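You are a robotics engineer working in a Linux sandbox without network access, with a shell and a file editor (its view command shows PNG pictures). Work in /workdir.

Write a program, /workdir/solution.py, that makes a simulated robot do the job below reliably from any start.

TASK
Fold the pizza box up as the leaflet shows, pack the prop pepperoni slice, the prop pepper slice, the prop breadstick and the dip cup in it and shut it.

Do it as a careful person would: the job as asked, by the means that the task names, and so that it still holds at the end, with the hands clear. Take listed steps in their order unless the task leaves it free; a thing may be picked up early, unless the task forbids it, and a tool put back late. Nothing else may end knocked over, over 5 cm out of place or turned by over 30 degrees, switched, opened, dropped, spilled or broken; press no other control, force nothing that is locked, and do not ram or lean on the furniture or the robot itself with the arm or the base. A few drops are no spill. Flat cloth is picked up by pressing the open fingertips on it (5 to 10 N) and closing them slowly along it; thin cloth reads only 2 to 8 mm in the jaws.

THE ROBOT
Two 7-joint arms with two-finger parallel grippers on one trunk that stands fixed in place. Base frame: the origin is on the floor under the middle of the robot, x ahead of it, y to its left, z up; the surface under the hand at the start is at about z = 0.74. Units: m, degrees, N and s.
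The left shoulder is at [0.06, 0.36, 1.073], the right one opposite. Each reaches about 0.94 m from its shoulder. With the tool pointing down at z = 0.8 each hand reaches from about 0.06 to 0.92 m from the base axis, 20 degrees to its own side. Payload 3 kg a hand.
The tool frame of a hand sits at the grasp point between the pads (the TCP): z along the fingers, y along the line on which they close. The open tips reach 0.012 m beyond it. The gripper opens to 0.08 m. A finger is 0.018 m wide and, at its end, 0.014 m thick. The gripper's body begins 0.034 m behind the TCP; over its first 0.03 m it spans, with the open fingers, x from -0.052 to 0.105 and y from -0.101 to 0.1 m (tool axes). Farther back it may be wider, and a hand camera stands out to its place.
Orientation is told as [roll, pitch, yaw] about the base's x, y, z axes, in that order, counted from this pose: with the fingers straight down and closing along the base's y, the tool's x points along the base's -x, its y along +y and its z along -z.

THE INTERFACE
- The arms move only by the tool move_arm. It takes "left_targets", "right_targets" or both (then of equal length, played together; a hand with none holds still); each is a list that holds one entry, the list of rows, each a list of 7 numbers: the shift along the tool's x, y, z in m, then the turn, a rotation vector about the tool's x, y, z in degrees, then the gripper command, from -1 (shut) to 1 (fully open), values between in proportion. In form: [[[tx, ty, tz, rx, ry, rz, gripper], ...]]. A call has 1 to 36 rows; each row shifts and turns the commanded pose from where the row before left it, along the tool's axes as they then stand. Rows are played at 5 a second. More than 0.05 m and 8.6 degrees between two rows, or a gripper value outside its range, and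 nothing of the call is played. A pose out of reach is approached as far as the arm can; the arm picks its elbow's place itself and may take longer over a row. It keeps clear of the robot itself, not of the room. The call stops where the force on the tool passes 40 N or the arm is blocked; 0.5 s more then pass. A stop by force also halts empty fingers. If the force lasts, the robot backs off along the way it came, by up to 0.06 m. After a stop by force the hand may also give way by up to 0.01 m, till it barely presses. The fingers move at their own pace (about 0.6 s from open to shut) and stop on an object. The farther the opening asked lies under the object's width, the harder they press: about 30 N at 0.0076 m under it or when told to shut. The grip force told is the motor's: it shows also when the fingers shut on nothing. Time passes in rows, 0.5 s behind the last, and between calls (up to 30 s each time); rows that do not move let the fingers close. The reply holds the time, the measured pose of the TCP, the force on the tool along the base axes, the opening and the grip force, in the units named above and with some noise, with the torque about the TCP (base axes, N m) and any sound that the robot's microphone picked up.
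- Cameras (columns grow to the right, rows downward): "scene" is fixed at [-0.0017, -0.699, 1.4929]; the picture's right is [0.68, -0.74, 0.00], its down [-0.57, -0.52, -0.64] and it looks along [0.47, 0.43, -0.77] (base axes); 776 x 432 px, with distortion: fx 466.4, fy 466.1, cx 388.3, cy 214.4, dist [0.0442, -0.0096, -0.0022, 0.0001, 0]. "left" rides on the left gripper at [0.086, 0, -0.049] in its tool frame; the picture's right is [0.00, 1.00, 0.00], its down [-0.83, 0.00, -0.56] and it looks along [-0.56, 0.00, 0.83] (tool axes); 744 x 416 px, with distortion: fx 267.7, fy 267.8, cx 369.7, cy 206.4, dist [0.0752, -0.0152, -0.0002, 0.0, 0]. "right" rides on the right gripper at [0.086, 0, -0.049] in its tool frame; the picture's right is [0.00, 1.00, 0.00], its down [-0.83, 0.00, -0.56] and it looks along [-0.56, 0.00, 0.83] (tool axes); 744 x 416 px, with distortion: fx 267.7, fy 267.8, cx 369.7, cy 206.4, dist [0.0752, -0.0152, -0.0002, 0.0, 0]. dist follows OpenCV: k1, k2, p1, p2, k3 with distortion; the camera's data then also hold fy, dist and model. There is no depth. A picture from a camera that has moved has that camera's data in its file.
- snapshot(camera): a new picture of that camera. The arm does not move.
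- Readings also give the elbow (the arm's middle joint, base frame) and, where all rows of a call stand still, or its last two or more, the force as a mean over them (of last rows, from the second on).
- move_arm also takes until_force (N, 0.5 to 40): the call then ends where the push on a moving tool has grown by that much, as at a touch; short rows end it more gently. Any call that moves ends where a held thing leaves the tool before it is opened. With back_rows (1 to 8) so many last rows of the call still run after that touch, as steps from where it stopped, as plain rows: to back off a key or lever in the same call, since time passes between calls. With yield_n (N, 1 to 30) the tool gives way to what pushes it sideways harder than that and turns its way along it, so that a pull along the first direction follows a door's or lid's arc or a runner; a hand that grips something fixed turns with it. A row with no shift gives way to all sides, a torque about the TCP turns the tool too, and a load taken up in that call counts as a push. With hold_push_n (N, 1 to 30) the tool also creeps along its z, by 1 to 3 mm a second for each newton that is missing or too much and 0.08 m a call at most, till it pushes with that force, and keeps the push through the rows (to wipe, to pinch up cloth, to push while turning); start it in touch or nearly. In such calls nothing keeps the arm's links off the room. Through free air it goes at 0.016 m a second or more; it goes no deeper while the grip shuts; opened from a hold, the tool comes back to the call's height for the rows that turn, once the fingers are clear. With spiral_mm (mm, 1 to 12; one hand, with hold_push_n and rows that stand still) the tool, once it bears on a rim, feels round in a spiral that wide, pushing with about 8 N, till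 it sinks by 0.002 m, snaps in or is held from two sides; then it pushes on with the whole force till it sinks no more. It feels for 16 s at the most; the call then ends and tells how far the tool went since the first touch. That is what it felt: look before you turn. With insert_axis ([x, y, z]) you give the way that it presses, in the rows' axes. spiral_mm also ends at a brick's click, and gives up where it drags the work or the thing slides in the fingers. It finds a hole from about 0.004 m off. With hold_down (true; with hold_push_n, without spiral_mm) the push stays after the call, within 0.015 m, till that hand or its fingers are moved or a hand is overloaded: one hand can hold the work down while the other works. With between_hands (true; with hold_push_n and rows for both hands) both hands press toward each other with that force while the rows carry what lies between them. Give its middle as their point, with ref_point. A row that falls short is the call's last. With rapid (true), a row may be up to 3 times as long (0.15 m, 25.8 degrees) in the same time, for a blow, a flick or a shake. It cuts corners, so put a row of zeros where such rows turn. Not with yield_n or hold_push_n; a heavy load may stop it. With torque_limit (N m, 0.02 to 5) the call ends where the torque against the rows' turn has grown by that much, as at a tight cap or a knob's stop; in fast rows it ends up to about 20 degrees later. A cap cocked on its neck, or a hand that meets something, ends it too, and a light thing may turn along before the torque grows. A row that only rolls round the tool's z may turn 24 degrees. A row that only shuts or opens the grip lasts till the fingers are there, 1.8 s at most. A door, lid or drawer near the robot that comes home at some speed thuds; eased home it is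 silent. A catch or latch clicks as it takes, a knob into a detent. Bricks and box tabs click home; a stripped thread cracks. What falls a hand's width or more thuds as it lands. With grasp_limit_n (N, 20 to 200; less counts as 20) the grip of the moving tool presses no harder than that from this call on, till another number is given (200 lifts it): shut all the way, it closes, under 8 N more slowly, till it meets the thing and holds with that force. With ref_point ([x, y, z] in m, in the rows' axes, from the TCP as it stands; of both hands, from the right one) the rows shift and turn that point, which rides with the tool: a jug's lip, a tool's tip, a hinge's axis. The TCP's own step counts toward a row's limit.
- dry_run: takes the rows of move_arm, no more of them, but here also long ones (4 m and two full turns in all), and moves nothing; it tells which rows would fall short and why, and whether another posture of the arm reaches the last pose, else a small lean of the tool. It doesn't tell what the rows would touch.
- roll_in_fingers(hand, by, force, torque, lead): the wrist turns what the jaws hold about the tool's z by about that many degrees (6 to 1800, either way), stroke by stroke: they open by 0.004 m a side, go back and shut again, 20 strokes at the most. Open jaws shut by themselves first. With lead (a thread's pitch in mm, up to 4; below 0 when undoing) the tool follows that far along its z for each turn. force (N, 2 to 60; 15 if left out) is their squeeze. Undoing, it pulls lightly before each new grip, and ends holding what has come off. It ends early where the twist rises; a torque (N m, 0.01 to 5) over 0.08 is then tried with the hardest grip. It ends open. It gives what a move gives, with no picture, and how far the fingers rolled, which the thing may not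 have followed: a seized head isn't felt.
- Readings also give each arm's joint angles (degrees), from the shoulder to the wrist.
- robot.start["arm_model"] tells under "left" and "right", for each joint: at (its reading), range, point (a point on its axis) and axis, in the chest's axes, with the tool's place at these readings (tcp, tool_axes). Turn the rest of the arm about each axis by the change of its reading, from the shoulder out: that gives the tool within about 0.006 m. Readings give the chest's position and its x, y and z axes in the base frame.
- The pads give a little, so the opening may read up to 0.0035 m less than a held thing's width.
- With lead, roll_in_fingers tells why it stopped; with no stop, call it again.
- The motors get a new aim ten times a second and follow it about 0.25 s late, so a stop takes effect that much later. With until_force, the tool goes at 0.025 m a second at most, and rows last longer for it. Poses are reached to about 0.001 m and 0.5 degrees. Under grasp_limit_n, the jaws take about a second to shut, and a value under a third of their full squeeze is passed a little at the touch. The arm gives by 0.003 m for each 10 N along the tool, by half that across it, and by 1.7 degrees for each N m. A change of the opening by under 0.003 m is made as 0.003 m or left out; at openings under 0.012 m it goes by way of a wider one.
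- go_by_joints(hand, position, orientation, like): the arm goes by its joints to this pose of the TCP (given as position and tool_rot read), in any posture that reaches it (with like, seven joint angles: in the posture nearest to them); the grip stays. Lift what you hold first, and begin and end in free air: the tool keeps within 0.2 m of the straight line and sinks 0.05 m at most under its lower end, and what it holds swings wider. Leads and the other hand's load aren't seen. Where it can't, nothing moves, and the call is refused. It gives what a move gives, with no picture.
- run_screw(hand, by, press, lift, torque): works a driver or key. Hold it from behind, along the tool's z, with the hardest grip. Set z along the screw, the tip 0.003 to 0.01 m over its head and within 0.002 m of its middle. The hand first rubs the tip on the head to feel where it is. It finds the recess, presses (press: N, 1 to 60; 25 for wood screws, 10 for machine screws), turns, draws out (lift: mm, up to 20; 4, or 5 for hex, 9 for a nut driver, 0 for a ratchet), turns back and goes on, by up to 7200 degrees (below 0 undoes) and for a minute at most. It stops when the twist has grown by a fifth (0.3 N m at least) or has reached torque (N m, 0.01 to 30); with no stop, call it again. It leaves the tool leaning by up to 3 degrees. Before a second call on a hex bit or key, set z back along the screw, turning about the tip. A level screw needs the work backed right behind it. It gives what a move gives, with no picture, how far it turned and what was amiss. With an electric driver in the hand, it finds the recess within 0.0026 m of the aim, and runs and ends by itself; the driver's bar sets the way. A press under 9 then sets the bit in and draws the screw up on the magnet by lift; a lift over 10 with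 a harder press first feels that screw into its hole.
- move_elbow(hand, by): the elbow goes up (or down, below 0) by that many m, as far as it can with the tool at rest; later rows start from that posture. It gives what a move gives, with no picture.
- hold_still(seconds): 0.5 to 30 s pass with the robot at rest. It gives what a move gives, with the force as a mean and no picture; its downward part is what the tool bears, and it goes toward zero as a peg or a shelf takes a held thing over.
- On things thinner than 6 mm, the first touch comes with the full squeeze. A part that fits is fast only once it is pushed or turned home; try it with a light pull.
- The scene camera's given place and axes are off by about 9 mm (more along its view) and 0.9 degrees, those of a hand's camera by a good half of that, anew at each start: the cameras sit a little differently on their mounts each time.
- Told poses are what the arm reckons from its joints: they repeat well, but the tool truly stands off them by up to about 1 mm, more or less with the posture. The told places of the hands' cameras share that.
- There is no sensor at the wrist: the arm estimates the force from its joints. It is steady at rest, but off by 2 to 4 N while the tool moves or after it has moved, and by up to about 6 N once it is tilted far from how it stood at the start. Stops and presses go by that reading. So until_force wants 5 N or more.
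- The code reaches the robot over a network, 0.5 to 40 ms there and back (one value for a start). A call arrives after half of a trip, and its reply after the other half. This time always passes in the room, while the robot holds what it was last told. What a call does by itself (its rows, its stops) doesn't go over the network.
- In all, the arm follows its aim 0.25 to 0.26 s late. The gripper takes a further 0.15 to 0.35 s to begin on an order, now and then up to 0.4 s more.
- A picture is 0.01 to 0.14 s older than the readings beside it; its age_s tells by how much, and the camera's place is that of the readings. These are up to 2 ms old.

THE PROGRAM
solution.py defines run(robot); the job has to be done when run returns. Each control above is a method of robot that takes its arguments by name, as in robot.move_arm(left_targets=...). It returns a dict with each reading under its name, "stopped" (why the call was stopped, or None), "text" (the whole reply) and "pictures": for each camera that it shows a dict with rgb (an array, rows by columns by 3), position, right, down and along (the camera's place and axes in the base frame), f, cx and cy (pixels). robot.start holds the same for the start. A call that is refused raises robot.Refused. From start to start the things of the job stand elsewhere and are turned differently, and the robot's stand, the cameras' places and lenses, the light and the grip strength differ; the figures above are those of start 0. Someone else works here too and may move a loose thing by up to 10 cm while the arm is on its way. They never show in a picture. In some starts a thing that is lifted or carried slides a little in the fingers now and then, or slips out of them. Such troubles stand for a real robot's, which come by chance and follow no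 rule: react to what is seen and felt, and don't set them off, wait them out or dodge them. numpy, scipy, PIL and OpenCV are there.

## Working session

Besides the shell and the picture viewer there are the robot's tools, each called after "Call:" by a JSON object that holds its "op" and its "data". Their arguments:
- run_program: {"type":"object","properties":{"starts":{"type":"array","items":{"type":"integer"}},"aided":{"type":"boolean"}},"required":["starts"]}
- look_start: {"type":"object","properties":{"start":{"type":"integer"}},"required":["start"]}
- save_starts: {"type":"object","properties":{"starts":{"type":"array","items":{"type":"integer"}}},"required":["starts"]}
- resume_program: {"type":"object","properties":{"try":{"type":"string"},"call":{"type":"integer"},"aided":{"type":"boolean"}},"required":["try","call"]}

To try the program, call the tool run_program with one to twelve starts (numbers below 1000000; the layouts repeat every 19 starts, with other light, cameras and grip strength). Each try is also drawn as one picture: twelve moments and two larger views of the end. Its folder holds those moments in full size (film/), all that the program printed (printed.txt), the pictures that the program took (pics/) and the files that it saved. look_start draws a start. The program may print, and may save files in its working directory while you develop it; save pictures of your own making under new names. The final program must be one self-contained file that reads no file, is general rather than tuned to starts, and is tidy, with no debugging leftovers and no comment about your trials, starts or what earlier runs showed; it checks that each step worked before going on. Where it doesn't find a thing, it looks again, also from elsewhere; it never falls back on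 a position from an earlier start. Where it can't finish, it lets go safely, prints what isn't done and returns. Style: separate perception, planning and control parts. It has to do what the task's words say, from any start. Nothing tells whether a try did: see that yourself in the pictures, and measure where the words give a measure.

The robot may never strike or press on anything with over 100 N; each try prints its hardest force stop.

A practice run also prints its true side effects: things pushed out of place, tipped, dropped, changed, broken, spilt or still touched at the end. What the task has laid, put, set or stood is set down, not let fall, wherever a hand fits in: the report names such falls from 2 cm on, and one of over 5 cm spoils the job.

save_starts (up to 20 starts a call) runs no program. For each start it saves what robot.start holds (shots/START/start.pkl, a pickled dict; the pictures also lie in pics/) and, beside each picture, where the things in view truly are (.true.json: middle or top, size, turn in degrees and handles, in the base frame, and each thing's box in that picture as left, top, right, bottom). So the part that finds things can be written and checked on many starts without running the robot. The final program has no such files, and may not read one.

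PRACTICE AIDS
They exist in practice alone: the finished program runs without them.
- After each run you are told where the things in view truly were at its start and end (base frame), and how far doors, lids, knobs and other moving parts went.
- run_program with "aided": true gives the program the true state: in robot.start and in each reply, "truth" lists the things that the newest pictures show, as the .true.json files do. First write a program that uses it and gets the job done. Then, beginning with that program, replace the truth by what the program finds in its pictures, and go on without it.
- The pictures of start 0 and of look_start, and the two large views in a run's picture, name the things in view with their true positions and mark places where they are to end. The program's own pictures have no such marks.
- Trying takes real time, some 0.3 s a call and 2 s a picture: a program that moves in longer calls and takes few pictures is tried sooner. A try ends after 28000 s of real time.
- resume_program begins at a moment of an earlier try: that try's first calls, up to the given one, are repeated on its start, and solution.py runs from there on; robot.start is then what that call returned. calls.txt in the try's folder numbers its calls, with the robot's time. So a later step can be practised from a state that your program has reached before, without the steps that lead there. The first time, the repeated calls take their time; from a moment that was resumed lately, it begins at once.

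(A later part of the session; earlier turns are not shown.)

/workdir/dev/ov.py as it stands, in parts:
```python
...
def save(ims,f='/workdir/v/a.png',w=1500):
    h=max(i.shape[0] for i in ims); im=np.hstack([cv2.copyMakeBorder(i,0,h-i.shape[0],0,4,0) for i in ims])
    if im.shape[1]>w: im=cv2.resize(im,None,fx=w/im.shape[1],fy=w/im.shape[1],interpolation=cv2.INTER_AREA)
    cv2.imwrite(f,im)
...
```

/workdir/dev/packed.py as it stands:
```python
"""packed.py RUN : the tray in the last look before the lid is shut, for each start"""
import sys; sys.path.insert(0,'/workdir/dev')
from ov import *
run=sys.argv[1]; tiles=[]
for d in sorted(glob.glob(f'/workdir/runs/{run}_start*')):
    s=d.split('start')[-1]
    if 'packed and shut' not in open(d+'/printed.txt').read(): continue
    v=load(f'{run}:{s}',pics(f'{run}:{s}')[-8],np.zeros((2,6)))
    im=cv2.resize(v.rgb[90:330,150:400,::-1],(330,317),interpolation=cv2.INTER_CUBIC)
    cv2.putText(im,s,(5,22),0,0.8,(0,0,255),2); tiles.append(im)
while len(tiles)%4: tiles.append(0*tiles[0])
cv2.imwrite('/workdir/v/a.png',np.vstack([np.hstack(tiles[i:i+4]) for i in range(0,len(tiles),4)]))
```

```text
truly, at the start (base frame, m): pizza box middle [0.456, -0.199, 0.741], turned 151.0 degrees; prop pepperoni slice middle [0.454, 0.226, 0.751], turned 161.0 degrees; pizza box inside top [0.455, -0.2, 0.743], turned 151.0 degrees; prop pepper slice middle [0.678, 0.07, 0.751], turned 87.0 degrees; prop breadstick middle [0.653, 0.163, 0.751], turned 122.0 degrees; dip cup middle [0.371, 0.108, 0.753], turned -60.0 degrees; pizza box left side middle [0.558, -0.256, 0.741], turned to 0.0 degrees (shut 90.0, open 0.0); pizza box front wall middle [0.516, -0.092, 0.741], turned to -0.0 degrees (shut 90.0, open 0.0); pizza box left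 front ear middle [0.618, -0.15, 0.741], turned to -0.0 degrees (shut 90.0, open 0.0); pizza box wall top middle [0.53, -0.067, 0.741], turned to -0.0 degrees (shut 90.0, open 0.0); pizza box inner wall middle [0.544, -0.043, 0.741], turned to 0.0 degrees (shut 90.0, open 0.0); pizza box right side middle [0.353, -0.141, 0.741], turned to 0.0 degrees (shut 90.0, open 0.0); pizza box back wall middle [0.395, -0.305, 0.741], turned to -0.0 degrees (shut 90.0, open 0.0); pizza box left back ear middle [0.498, -0.362, 0.741], turned to 0.0 degrees (shut 90.0, open 0.0); pizza box right front ear middle [0.414, -0.035, 0.741], turned to -0.0 degrees (shut 90.0, open 0.0); pizza box right back ear middle [0.294, -0.247, 0.741], turned to 0.0 degrees (shut 90.0, open 0.0)
truly, at the end (base frame, m): pizza box wall top middle [0.487, 0.187, 0.793], turned to 85.4 degrees (shut 90.0, open 0.0); pizza box right front ear middle [0.425, 0.186, 0.767], turned to 89.6 degrees (shut 90.0, open 0.0); pizza box front wall middle [0.487, 0.19, 0.767], turned to 89.5 degrees (shut 90.0, open 0.0); pizza box inner wall middle [0.487, 0.183, 0.768], turned to 93.7 degrees (shut 90.0, open 0.0); pizza box lid flap middle [0.487, 0.18, 0.765], turned to 87.8 degrees (shut 90.0, open 0.0); pizza box lid middle [0.489, 0.088, 0.789], turned to 92.4 degrees (shut 90.0, open 0.0); pizza box right lid wing middle [0.404, 0.09, 0.769], turned to 95.7 degrees (shut 90.0, open 0.0); pizza box right side middle [0.397, 0.092, 0.767], turned to 89.6 degrees (shut 90.0, open 0.0); pizza box left side middle [0.58, 0.095, 0.767], turned to 89.5 degrees (shut 90.0, open 0.0); pizza box right back ear middle [0.427, -0.001, 0.767], turned to 89.6 degrees (shut 90.0, open 0.0); pizza box back wall middle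 [0.49, -0.003, 0.767], turned to 89.7 degrees (shut 90.0, open 0.0)
truly, parts that move: pizza box left side turns from 90 (shut) to 0 (open) degrees: 0 at the start, -0.1 to 146.7 on the way, 89.5 at the end; pizza box front wall turns from 90 (shut) to 0 (open) degrees: -0 at the start, -0 to 91.2 on the way, 89.5 at the end; pizza box left front ear turns from 90 (shut) to 0 (open) degrees: -0 at the start, -27.9 to 148.7 on the way, 89.6 at the end; pizza box wall top turns from 90 (shut) to 0 (open) degrees: -0 at the start, -0 to 98.2 on the way, 85.4 at the end; pizza box inner wall turns from 90 (shut) to 0 (open) degrees: 0 at the start, 0 to 109.4 on the way, 93.7 at the end; pizza box right side turns from 90 (shut) to 0 (open) degrees: 0 at the start, -0.1 to 142.6 on the way, 89.6 at the end; pizza box back wall turns from 90 (shut) to 0 (open) degrees: -0 at the start, -0.7 to 90.5 on the way, 89.7 at the end; pizza box left back ear turns from 90 (shut) to 0 (open) degrees: 0 at the start, -27.9 to 147.9 on the way, 89.6 at the end
The box is folded, packed and shut.

start 214: the program ran to its end; ended at 1046 s after 546 calls; force stops 0; side effects: none; picture: runs/118_start214/film.png
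truly, at the start (base frame, m): pizza box middle [0.52, -0.373, 0.741], turned 148.0 degrees; prop pepperoni slice middle [0.62, 0.169, 0.751], turned 20.0 degrees; pizza box inside top [0.519, -0.375, 0.743], turned 148.0 degrees; prop pepper slice middle [0.586, -0.094, 0.751], turned -122.0 degrees; prop breadstick middle [0.442, 0.077, 0.751], turned 30.0 degrees; dip cup middle [0.687, 0.046, 0.753], turned 55.0 degrees; pizza box right side middle [0.42, -0.312, 0.741], turned to 0.0 degrees (shut 90.0, open 0.0); pizza box right front ear middle [0.484, -0.208, 0.741], turned to -0.0 degrees (shut 90.0, open 0.0); pizza box front wall middle [0.584, -0.269, 0.741], turned to -0.0 degrees (shut 90.0, open 0.0); pizza box wall top middle [0.599, -0.245, 0.741], turned to -0.0 degrees (shut 90.0, open 0.0); pizza box right back ear middle [0.356, -0.415, 0.741], turned to 0.0 degrees (shut 90.0, open 0.0); pizza box back wall middle [0.456, -0.477, 0.741], turned to -0.0 degrees (shut 90.0, open 0.0); pizza box inner wall middle [0.614, -0.22, 0.741], turned to 0.0 degrees (shut 90.0, open 0.0); pizza box left side middle [0.619, -0.435, 0.741], turned to 0.0 degrees (shut 90.0, open 0.0); pizza box left front ear middle [0.684, -0.33, 0.741], turned to -0.0 degrees (shut 90.0, open 0.0); pizza box left back ear middle [0.555, -0.538, 0.741], turned to 0.0 degrees (shut 90.0, open 0.0)
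truly, at the end (base frame, m): pizza box middle [0.491, 0.095, 0.741], turned -178.0 degrees; pizza box wall top middle [0.488, 0.189, 0.793], turned to 86.2 degrees (shut 90.0, open 0.0); pizza box front wall middle [0.488, 0.192, 0.767], turned to 89.5 degrees (shut 90.0, open 0.0); pizza box inner wall middle [0.489, 0.185, 0.768], turned to 93.0 degrees (shut 90.0, open 0.0); pizza box lid flap middle [0.489, 0.18, 0.765], turned to 85.4 degrees (shut 90.0, open 0.0); pizza box lid middle [0.491, 0.088, 0.789], turned to 94.4 degrees (shut 90.0, open 0.0); pizza box right side middle [0.4, 0.093, 0.767], turned to 89.9 degrees (shut 90.0, open 0.0); pizza box right lid wing middle [0.407, 0.088, 0.769], turned to 95.9 degrees (shut 90.0, open 0.0); pizza box left side middle [0.583, 0.098, 0.767], turned to 89.6 degrees (shut 90.0, open 0.0); pizza box right back ear middle [0.431, 0.0, 0.767], turned to 89.5 degrees (shut 90.0, open 0.0); pizza box back wall middle [0.494, -0.002, 0.767], turned to 87.7 degrees (shut 90.0, open 0.0)
truly, parts that move: pizza box right side turns from 90 (shut) to 0 (open) degrees: 0 at the start, 0 to 141.9 on the way, 89.9 at the end; pizza box right front ear turns from 90 (shut) to 0 (open) degrees: -0 at the start, -15.1 to 147.1 on the way, 89.6 at the end; pizza box front wall turns from 90 (shut) to 0 (open) degrees: -0 at the start, -0 to 91.2 on the way, 89.5 at the end; pizza box wall top turns from 90 (shut) to 0 (open) degrees: -0 at the start, -0 to 98.3 on the way, 86.2 at the end; pizza box right back ear turns from 90 (shut) to 0 (open) degrees: 0 at the start, -15 to 148.6 on the way, 89.5 at the end; pizza box back wall turns from 90 (shut) to 0 (open) degrees: -0 at the start, -0.8 to 90.5 on the way, 87.7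 at the end; pizza box inner wall turns from 90 (shut) to 0 (open) degrees: 0 at the start, 0 to 108.7 on the way, 93 at the end; pizza box left side turns from 90 (shut) to 0 (open) degrees: 0 at the start, 0 to 146.6 on the way, 89.6 at the end
pack the pepperoni slice: stopped in row 8 (left hand): the held thing left the tool; the commanded pose is now the measured one
pack the breadstick: stopped in row 19 (left hand): the held thing left the tool; the commanded pose is now the measured one
The box is folded, packed and shut.

start 221: the program ran to its end; ended at 1047 s after 550 calls; force stops 0; side effects: none; picture: runs/118_start221/film.png
truly, at the start (base frame, m): pizza box middle [0.569, -0.284, 0.741], turned 141.0 degrees; prop pepperoni slice middle [0.519, 0.084, 0.751], turned 74.0 degrees; pizza box inside top [0.568, -0.286, 0.743], turned 141.0 degrees; prop pepper slice middle [0.689, -0.009, 0.751], turned -73.0 degrees; prop breadstick middle [0.794, 0.099, 0.751], turned -15.0 degrees; dip cup middle [0.591, 0.23, 0.753], turned -57.0 degrees; pizza box right side middle [0.477, -0.211, 0.741], turned to 0.0 degrees (shut 90.0, open 0.0); pizza box back wall middle [0.492, -0.379, 0.741], turned to -0.0 degrees (shut 90.0, open 0.0); pizza box right back ear middle [0.401, -0.306, 0.741], turned to 0.0 degrees (shut 90.0, open 0.0); pizza box front wall middle [0.645, -0.189, 0.741], turned to -0.0 degrees (shut 90.0, open 0.0); pizza box right front ear middle [0.554, -0.115, 0.741], turned to -0.0 degrees (shut 90.0, open 0.0); pizza box left side middle [0.66, -0.358, 0.741], turned to 0.0 degrees (shut 90.0, open 0.0); pizza box left back ear middle [0.584, -0.452, 0.741], turned to 0.0 degrees (shut 90.0, open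 0.0); pizza box wall top middle [0.663, -0.166, 0.741], turned to -0.0 degrees (shut 90.0, open 0.0); pizza box lid middle [0.419, -0.471, 0.741], turned to 0.0 degrees (shut 90.0, open 0.0); pizza box right lid wing middle [0.333, -0.406, 0.741], turned to 0.0 degrees (shut 90.0, open 0.0)
truly, at the end (base frame, m): pizza box middle [0.487, 0.094, 0.741], turned -177.0 degrees; pizza box wall top middle [0.482, 0.187, 0.793], turned to 84.8 degrees (shut 90.0, open 0.0); pizza box right front ear middle [0.42, 0.184, 0.767], turned to 89.6 degrees (shut 90.0, open 0.0); pizza box front wall middle [0.482, 0.191, 0.767], turned to 89.5 degrees (shut 90.0, open 0.0); pizza box inner wall middle [0.482, 0.183, 0.768], turned to 94.4 degrees (shut 90.0, open 0.0); pizza box lid flap middle [0.483, 0.179, 0.766], turned to 85.8 degrees (shut 90.0, open 0.0); pizza box lid middle [0.488, 0.087, 0.79], turned to 94.0 degrees (shut 90.0, open 0.0); pizza box right side middle [0.396, 0.089, 0.767], turned to 89.5 degrees (shut 90.0, open 0.0); pizza box right lid wing middle [0.402, 0.085, 0.77], turned to 94.4 degrees (shut 90.0, open 0.0); pizza box left side middle [0.579, 0.099, 0.767], turned to 89.5 degrees (shut 90.0, open 0.0); pizza box right back ear middle [0.429, -0.003, 0.767], turned to 89.4 degrees (shut 90.0, open 0.0); pizza box back wall middle [0.493, -0.004, 0.767], turned to 87.7 degrees (shut 90.0, open 0.0)
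truly, parts that move: pizza box right side turns from 90 (shut) to 0 (open) degrees: 0 at the start, 0 to 143.1 on the way, 89.5 at the end; pizza box back wall turns from 90 (shut) to 0 (open) degrees: -0 at the start, -0.7 to 90.5 on the way, 87.7 at the end; pizza box right back ear turns from 90 (shut) to 0 (open) degrees: 0 at the start, -19.3 to 148.2 on the way, 89.4 at the end; pizza box front wall turns from 90 (shut) to 0 (open) degrees: -0 at the start, -0 to 91.3 on the way, 89.5 at the end; pizza box right front ear turns from 90 (shut) to 0 (open) degrees: -0 at the start, -19.4 to 149.9 on the way, 89.6 at the end; pizza box left side turns from 90 (shut) to 0 (open) degrees: 0 at the start, -0.1 to 146.6 on the way, 89.5 at the end; pizza box left back ear turns from 90 (shut) to 0 (open) degrees: 0 at the start, -27.9 to 150.1 on the way, 89.4 at the end; pizza box wall top turns from 90 (shut) to 0 (open) degrees: -0 at the start, -0 to 98 on the way, 84.8 at the end
fold the near wing: the edge slips off the finger
The box is folded, packed and shut.
```

```bash
cd /workdir && python dev/packed.py 118 && ls runs/118_start164 && cmp solution.py dev/final_117.py && echo same
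```

```text
calls.txt
film
film.png
pics
printed.txt
solution.py
same
```

View /workdir/v/a.png

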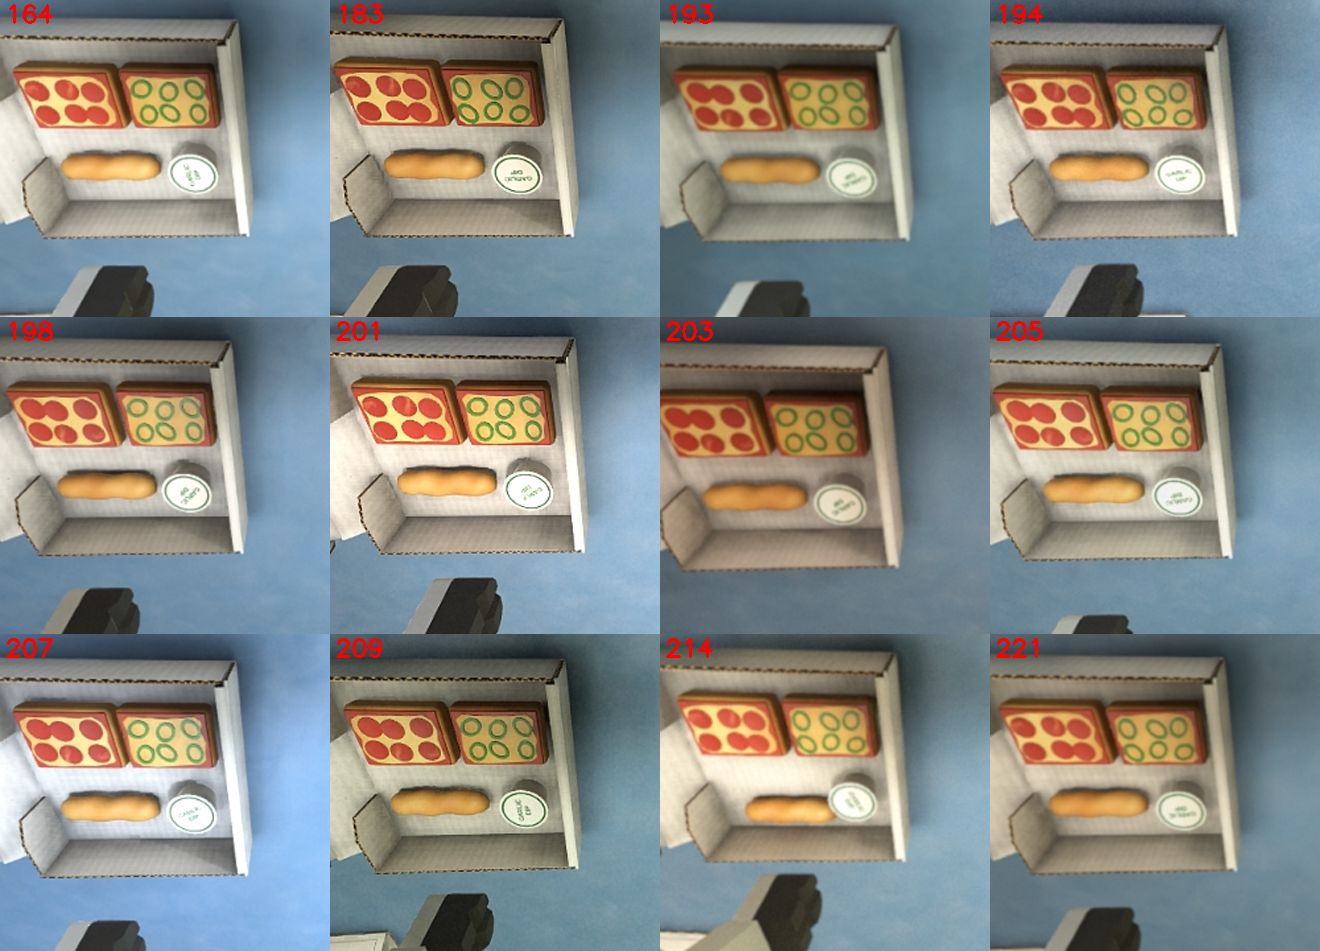

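View /workdir/runs/118_start164/film.png

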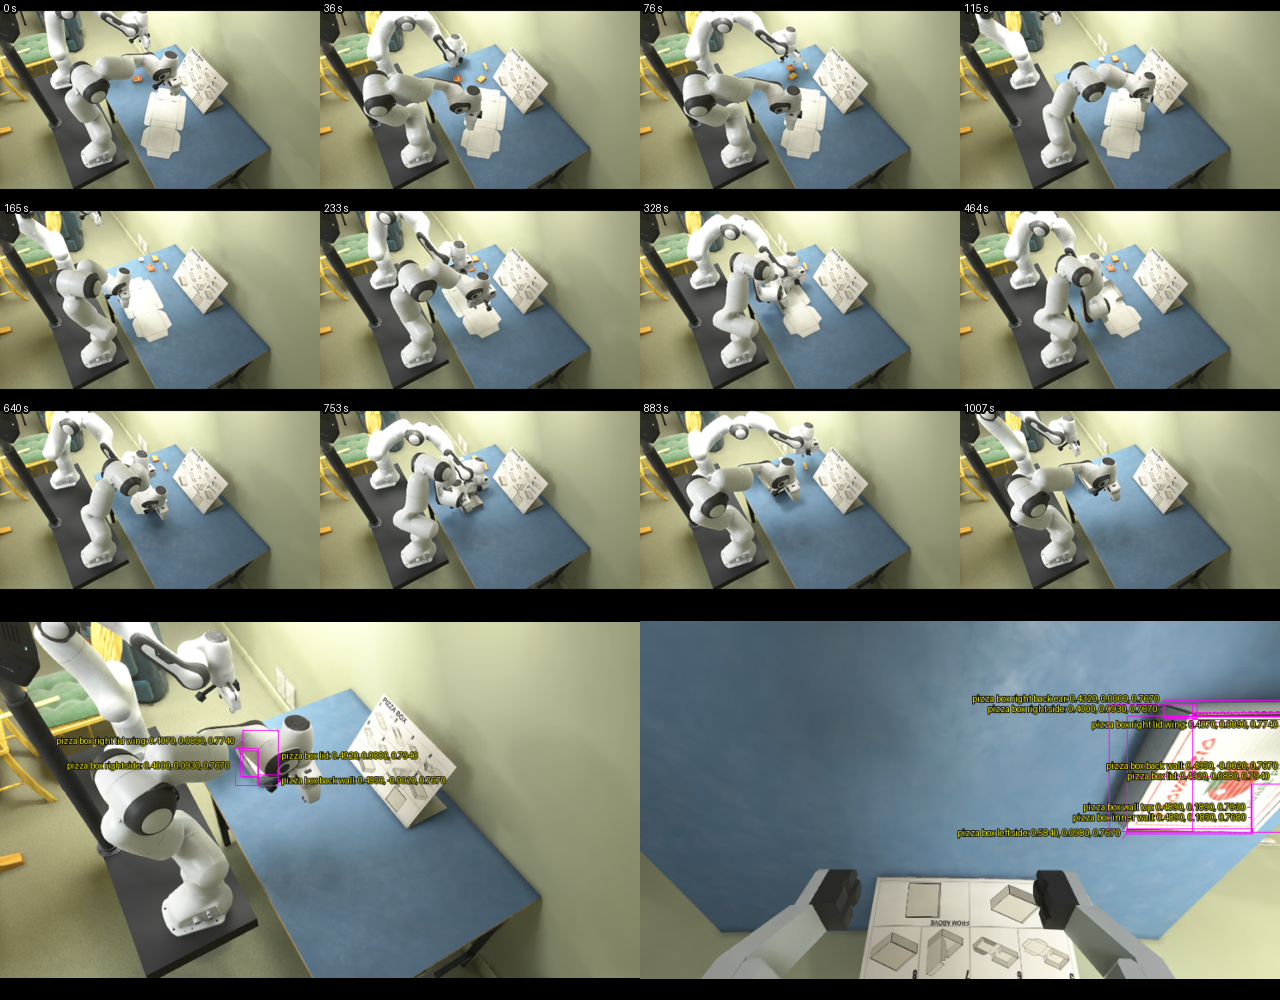

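```bash
cd /workdir && cat runs/118_start164/printed.txt; tail -40 runs/118_start164/calls.txt | cut -c1-220; ls runs/118_start164/pics | tail -12; ls runs/118_start164/film; grep -n "def " src/e_job.py
```

```text
clear the props away: the prop is not where it was seen
The box is folded, packed and shut.
501 931.5 s move_arm
502 931.5 s snapshot
503 932.8 s move_arm
504 934.1 s move_arm
505 937.2 s move_arm
506 937.2 s snapshot
507 937.3 s snapshot
508 945.4 s move_arm
509 945.4 s snapshot
510 946.8 s move_arm
511 950.9 s move_arm
512 955.6 s move_arm
513 958.1 s move_arm
514 961.0 s move_arm
515 962.1 s move_arm
516 963.0 s move_arm
517 963.7 s move_arm
518 964.4 s move_arm
519 965.7 s move_arm
520 966.6 s move_arm
521 967.7 s move_arm
522 968.6 s move_arm
523 979.1 s hold_still
524 980.6 s move_arm
525 982.1 s move_arm
526 984.2 s move_arm
527 987.3 s move_arm
528 989.0 s go_by_joints
529 989.0 s snapshot
530 989.0 s snapshot
531 996.3 s move_arm
532 996.3 s snapshot
533 997.3 s move_arm
534 1000.6 s move_arm
535 1001.7 s move_arm
536 1002.4 s move_arm
537 1003.5 s move_arm
538 1006.6 s move_arm
539 1006.6 s snapshot
540 1006.6 s snapshot
564_left.json
564_left.png
585_left.json
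585_left.png
586_right.json
586_right.png
588_left.json
588_left.png
595_left.json
595_left.png
596_right.json
596_right.png
00_0s.png
01_36s.png
02_76s.png
03_115s.png
04_165s.png
05_233s.png
06_328s.png
07_464s.png
08_640s.png
09_753s.png
10_883s.png
11_1007s.png
14:def guesses(box, crease):
31:    def __init__(self, robot):
37:    def steps(self):
51:    def views_from(self, poses):
55:    def notice(self, views, wanted='', grid=Grid((550, 50), 560, 1.5)):
60:        def search(known):
71:    def survey(self):
89:    def calibrate(self):
99:    def look(self, *creases):
119:    def estimate(views, box, creases):
125:    def find_prop(self, kind):
134:    def achieve(self, what, is_done, action, creases=(), tries=4):
148:    def stands(self, name):
151:    def front_state(self):
159:    def places_ahead(self):
162:    def others(self, kind):
165:    def grasp_for(self, kind, hands=HANDS):
168:    def approach(self, kind):
186:    def move_prop(self, grasp, goal, opening):
200:    def park(self, kind, grasp):
207:    def in_the_way(self):
214:    def clear_room(self):
215:        def park_all(_):
221:    def keep_place(self):
223:        def is_there():
226:        def bring(_):
247:    def lay_out(self):
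248:        def measure(attempt):
257:    def fetch_props(self):
259:        def is_outlying(kind):
263:        def fetch(_):
271:    def fold(self, name):
272:        def action(attempt):
279:    def fold_sides(self):
283:    def fold_ears(self):
287:            def action(attempt):
293:    def fold_front(self):
294:        def action(_):
303:        def is_locked():
309:    def fold_lid_rim(self):
313:    def lid_angle(self):
316:    def raise_lid(self):
317:        def action(_):
324:    def pack(self):
329:    def put_in(self, kind):
331:        def is_in():
335:        def action(_):
356:    def shut(self):
357:        def is_shut():
360:        def bring_over(_):
364:        def seat(attempt):
373:def run(robot):
```

```bash
cd /workdir && sed -n 320,385p src/e_job.py; grep -n "def seat_lid" -A48 src/d_control.py; cat runs/118_start214/printed.txt; cat dev/packed.py
```

```text
            self.box = self.box.folded({'back wall': 40, 'lid': 11})

        self.achieve('stand the lid up', lambda: self.lid_angle() > 40, action, ['back wall'])

    def pack(self):
        for kind in KINDS:
            self.put_in(kind)
            self.packed.add(kind)

    def put_in(self, kind):
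        """Set a prop down in the tray. One that has fallen in is set down anew if a hand can get at it."""
        def is_in():
            return (kind in self.in_sight and self.box.holds(self.props[kind])
                    and ('laid' in progress or not self.grasp_for(kind)))

        def action(_):
            grasp = self.approach(kind)
            if not grasp.upright:
                self.park(kind, grasp)
                return
            goal = plan_packing(grasp, self.props[kind], self.box, self.others(kind))
            if goal is None:
                raise Unfinished(f'there is no room in the tray for the {kind}')
            progress.add('taken')
            self.move_prop(grasp, goal, grasp.width + 6)
            progress.add('laid')
            self.notice([self.arms.view(grasp.hand)], kind, Grid(self.box.origin, 200, 1.2))

        progress = set()
        try:
            self.achieve(f'pack the {kind}', is_in, action, ['back wall'], tries=6)
        except Unseen:
            if not progress:
                raise
            self.doubts.append(f'the {kind} was taken to the tray and is off the table, but cannot be made out in it')

    def shut(self):
        def is_shut():
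            return self.lid_angle() > 175

        def bring_over(_):
            self.raise_lid()
            self.hands.shut_lid(self.box)

        def seat(attempt):
            self.hands.seat_lid(self.box)
            presses.append(attempt)

        presses = []
        self.achieve('shut the lid', is_shut, bring_over, ['back wall'])
        self.achieve('seat the lid', lambda: presses and is_shut(), seat, ['back wall'])


def run(robot):
    job = Job(robot)
    steps = job.steps()
    for done, (_, step) in enumerate(steps):
        try:
            step()
        except (Setback, Unfinished) as reason:
            job.hands.back_off()
            print(f'Stopped: {reason}. Not done: {", ".join(name for name, _ in steps[done:])}.')
            break
    else:
        print('The box is folded, packed and shut.')
    for doubt in job.doubts:
450:    def seat_lid(self, box):
451-        """Press the front of the shut lid down between the walls."""
452-        def presser(total):
453-            return on_box(box, (0, *lid_point(total, 165)), hand_axes(-90), 60)
454-
455-        self.hover('left', presser(180), box)
456-        self.arms.move('left', [presser(170)])
457-        self.arms.move('left', [presser(182)] * 3, 3)
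458-        self.arms.lift('left')
459-
460-    # --- Moving the props
461-
462-    def go_above(self, grasp, box):
463-        """Bring a hand over the box and round the leaflet to where its fingers point at a prop."""
464-        arms, hand, above = self.arms, grasp.hand, drawn_back(grasp.pose)
465-        self.make_way(hand, [above])
466-        way = [hovering(standoff(pose, self.table), overhead(box)) for pose in (arms.command[hand], above)]
467-        arms.move(hand, way + [above, above])
468-
469-    def pick_up(self, prop, grasp, height):
470-        """Take a prop from above it and lift it so far."""
471-        arms, hand, pose = self.arms, grasp.hand, grasp.pose
472-        arms.move(hand, [drawn_back(pose)] + [shifted(pose, (30 + 15 * prop.z) * Z)] * 2)
473-        if filled_share(arms.view(hand), prop) < 0.85:
474-            raise Setback('the prop is not where it was seen')
475-        arms.sync(hand)
476-        arms.move(hand, [pose], 6, until_force=9)
477-        self.holding[hand] = pose.opening
478-        if abs(arms.grip(hand, 0, 8, grasp_limit_n=GENTLE) - grasp.width + 2) > 6:
479-            raise Setback('the fingers did not close on the prop')
480-        del self.holding[hand]
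481-        self.laden[hand] = grasp
482-        self.carry(hand, [shifted(pose, height * Z)._replace(opening=None)])
483-
484-    def carry(self, hand, path, step=20):
485-        """Move with a prop; in short steps, only until it meets something."""
486-        arms = self.arms
487-        try:
488-            if step < 10:
489-                arms.touch(hand, path, step, 7)
490-            else:
491-                arms.move(hand, path, step, 6)
492-        finally:
493-            if arms.lost_load() or arms.measured(hand).opening < self.laden[hand].width - 10:
494-                self.holding[hand] = min(OPEN, self.laden.pop(hand).width + 6)
495-        if hand not in self.laden:
496-            raise Setback('the prop slipped out')
497-
498-    def set_down(self, hand, pose, opening):
pack the pepperoni slice: stopped in row 8 (left hand): the held thing left the tool; the commanded pose is now the measured one
pack the breadstick: stopped in row 19 (left hand): the held thing left the tool; the commanded pose is now the measured one
The box is folded, packed and shut.
"""packed.py RUN : the tray in the last look before the lid is shut, for each start"""
import sys; sys.path.insert(0,'/workdir/dev')
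from ov import *
run=sys.argv[1]; tiles=[]
for d in sorted(glob.glob(f'/workdir/runs/{run}_start*')):
    s=d.split('start')[-1]
    if 'packed and shut' not in open(d+'/printed.txt').read(): continue
    v=load(f'{run}:{s}',pics(f'{run}:{s}')[-8],np.zeros((2,6)))
    im=cv2.resize(v.rgb[90:330,150:400,::-1],(330,317),interpolation=cv2.INTER_CUBIC)
    cv2.putText(im,s,(5,22),0,0.8,(0,0,255),2); tiles.append(im)
while len(tiles)%4: tiles.append(0*tiles[0])
cv2.imwrite('/workdir/v/a.png',np.vstack([np.hstack(tiles[i:i+4]) for i in range(0,len(tiles),4)]))
```

```bash
cd /workdir && ls runs/118_start214/pics | tail -30 | grep png; ls runs/118_start164/pics | tail -24 | grep png; python - <<'E'
from PIL import Image
import glob
def last(run,n):
    fs=sorted(glob.glob(f'runs/{run}/pics/*.png'))
    return fs[-n:]
ims=[Image.open(f) for f in last('118_start164',6)]
W=Image.new('RGB',(744*2,416*3))
for i,im in enumerate(ims): W.paste(im,((i%2)*744,(i//2)*416))
W.save('v/b.png')
E
```

```text
531_left.png
533_left.png
548_left.png
549_right.png
552_left.png
554_left.png
562_left.png
566_left.png
567_right.png
570_left.png
590_left.png
591_right.png
593_left.png
601_left.png
602_right.png
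544_right.png
546_left.png
548_left.png
557_left.png
561_left.png
562_right.png
564_left.png
585_left.png
586_right.png
588_left.png
595_left.png
596_right.png
```

View /workdir/v/b.png

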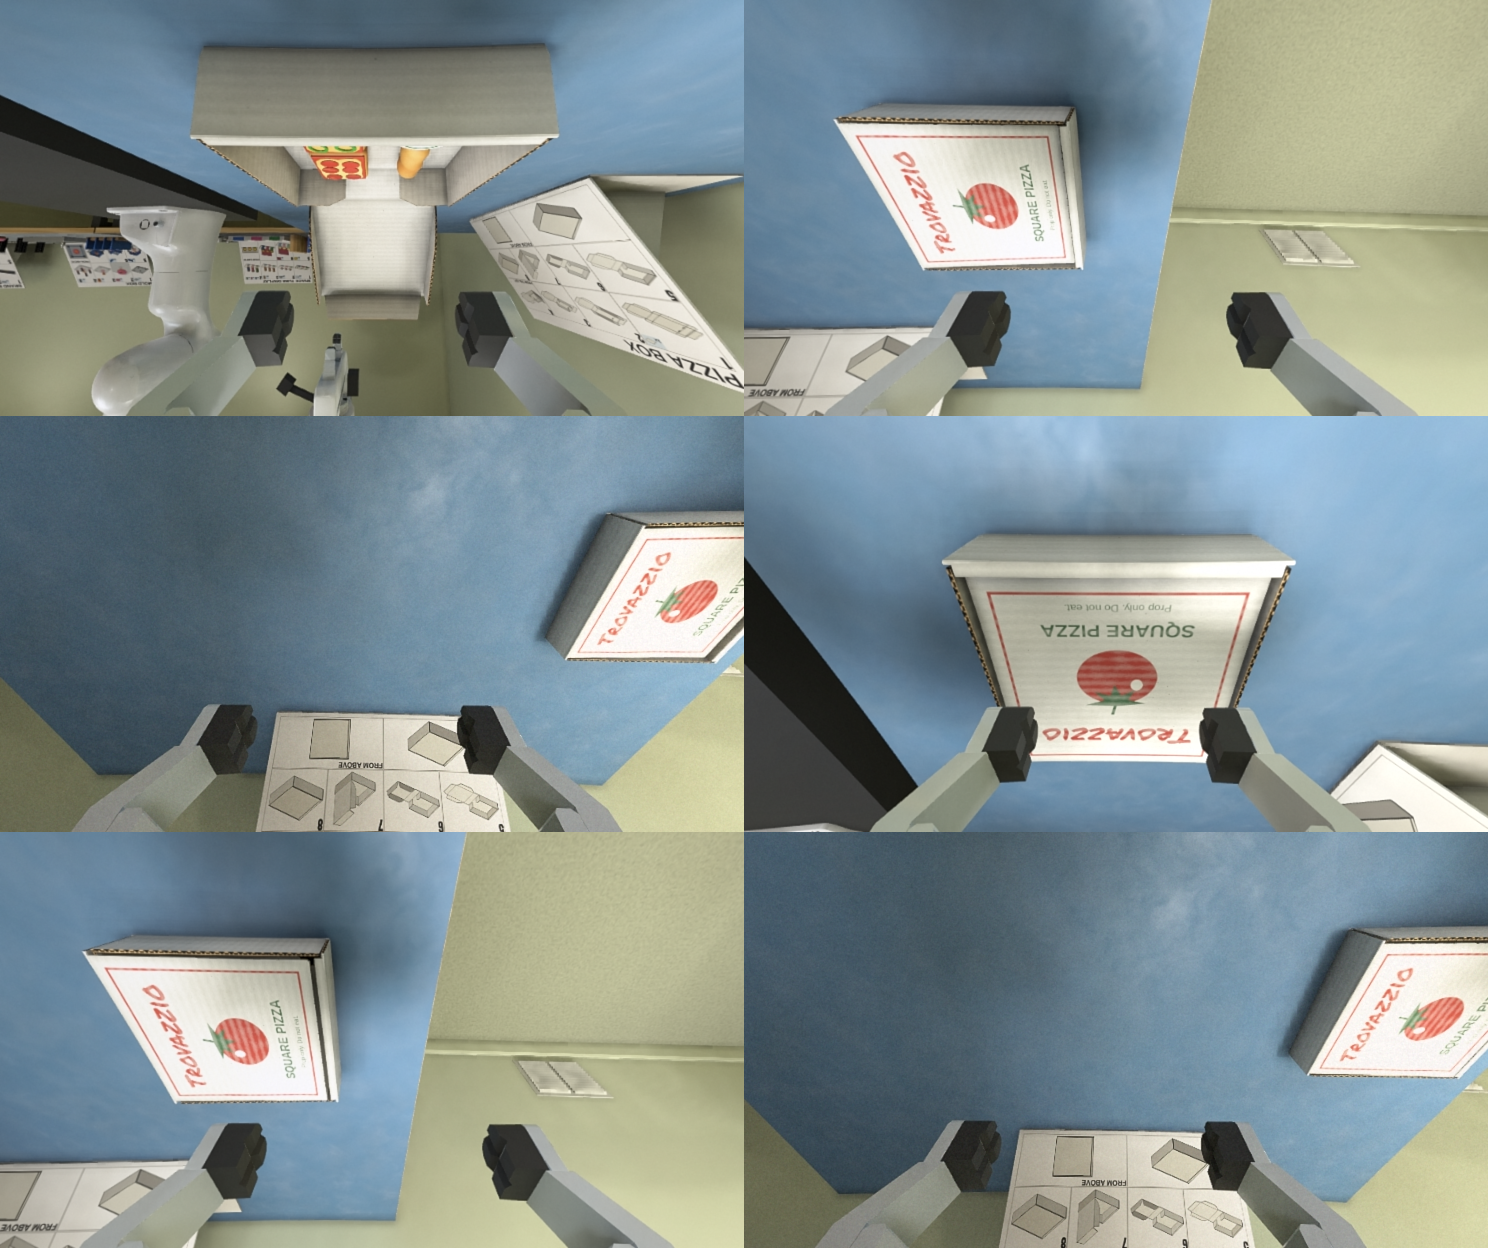

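```bash
cd /workdir && python - <<'E'
from PIL import Image
fs=['531_left','533_left','548_left','552_left','554_left','562_left','566_left','570_left']
W=Image.new('RGB',(744*2,416*4))
for i,f in enumerate(fs): W.paste(Image.open(f'runs/118_start214/pics/{f}.png'),((i%2)*744,(i//2)*416))
W.save('v/c.png')
E
```

```text
(no output)
```

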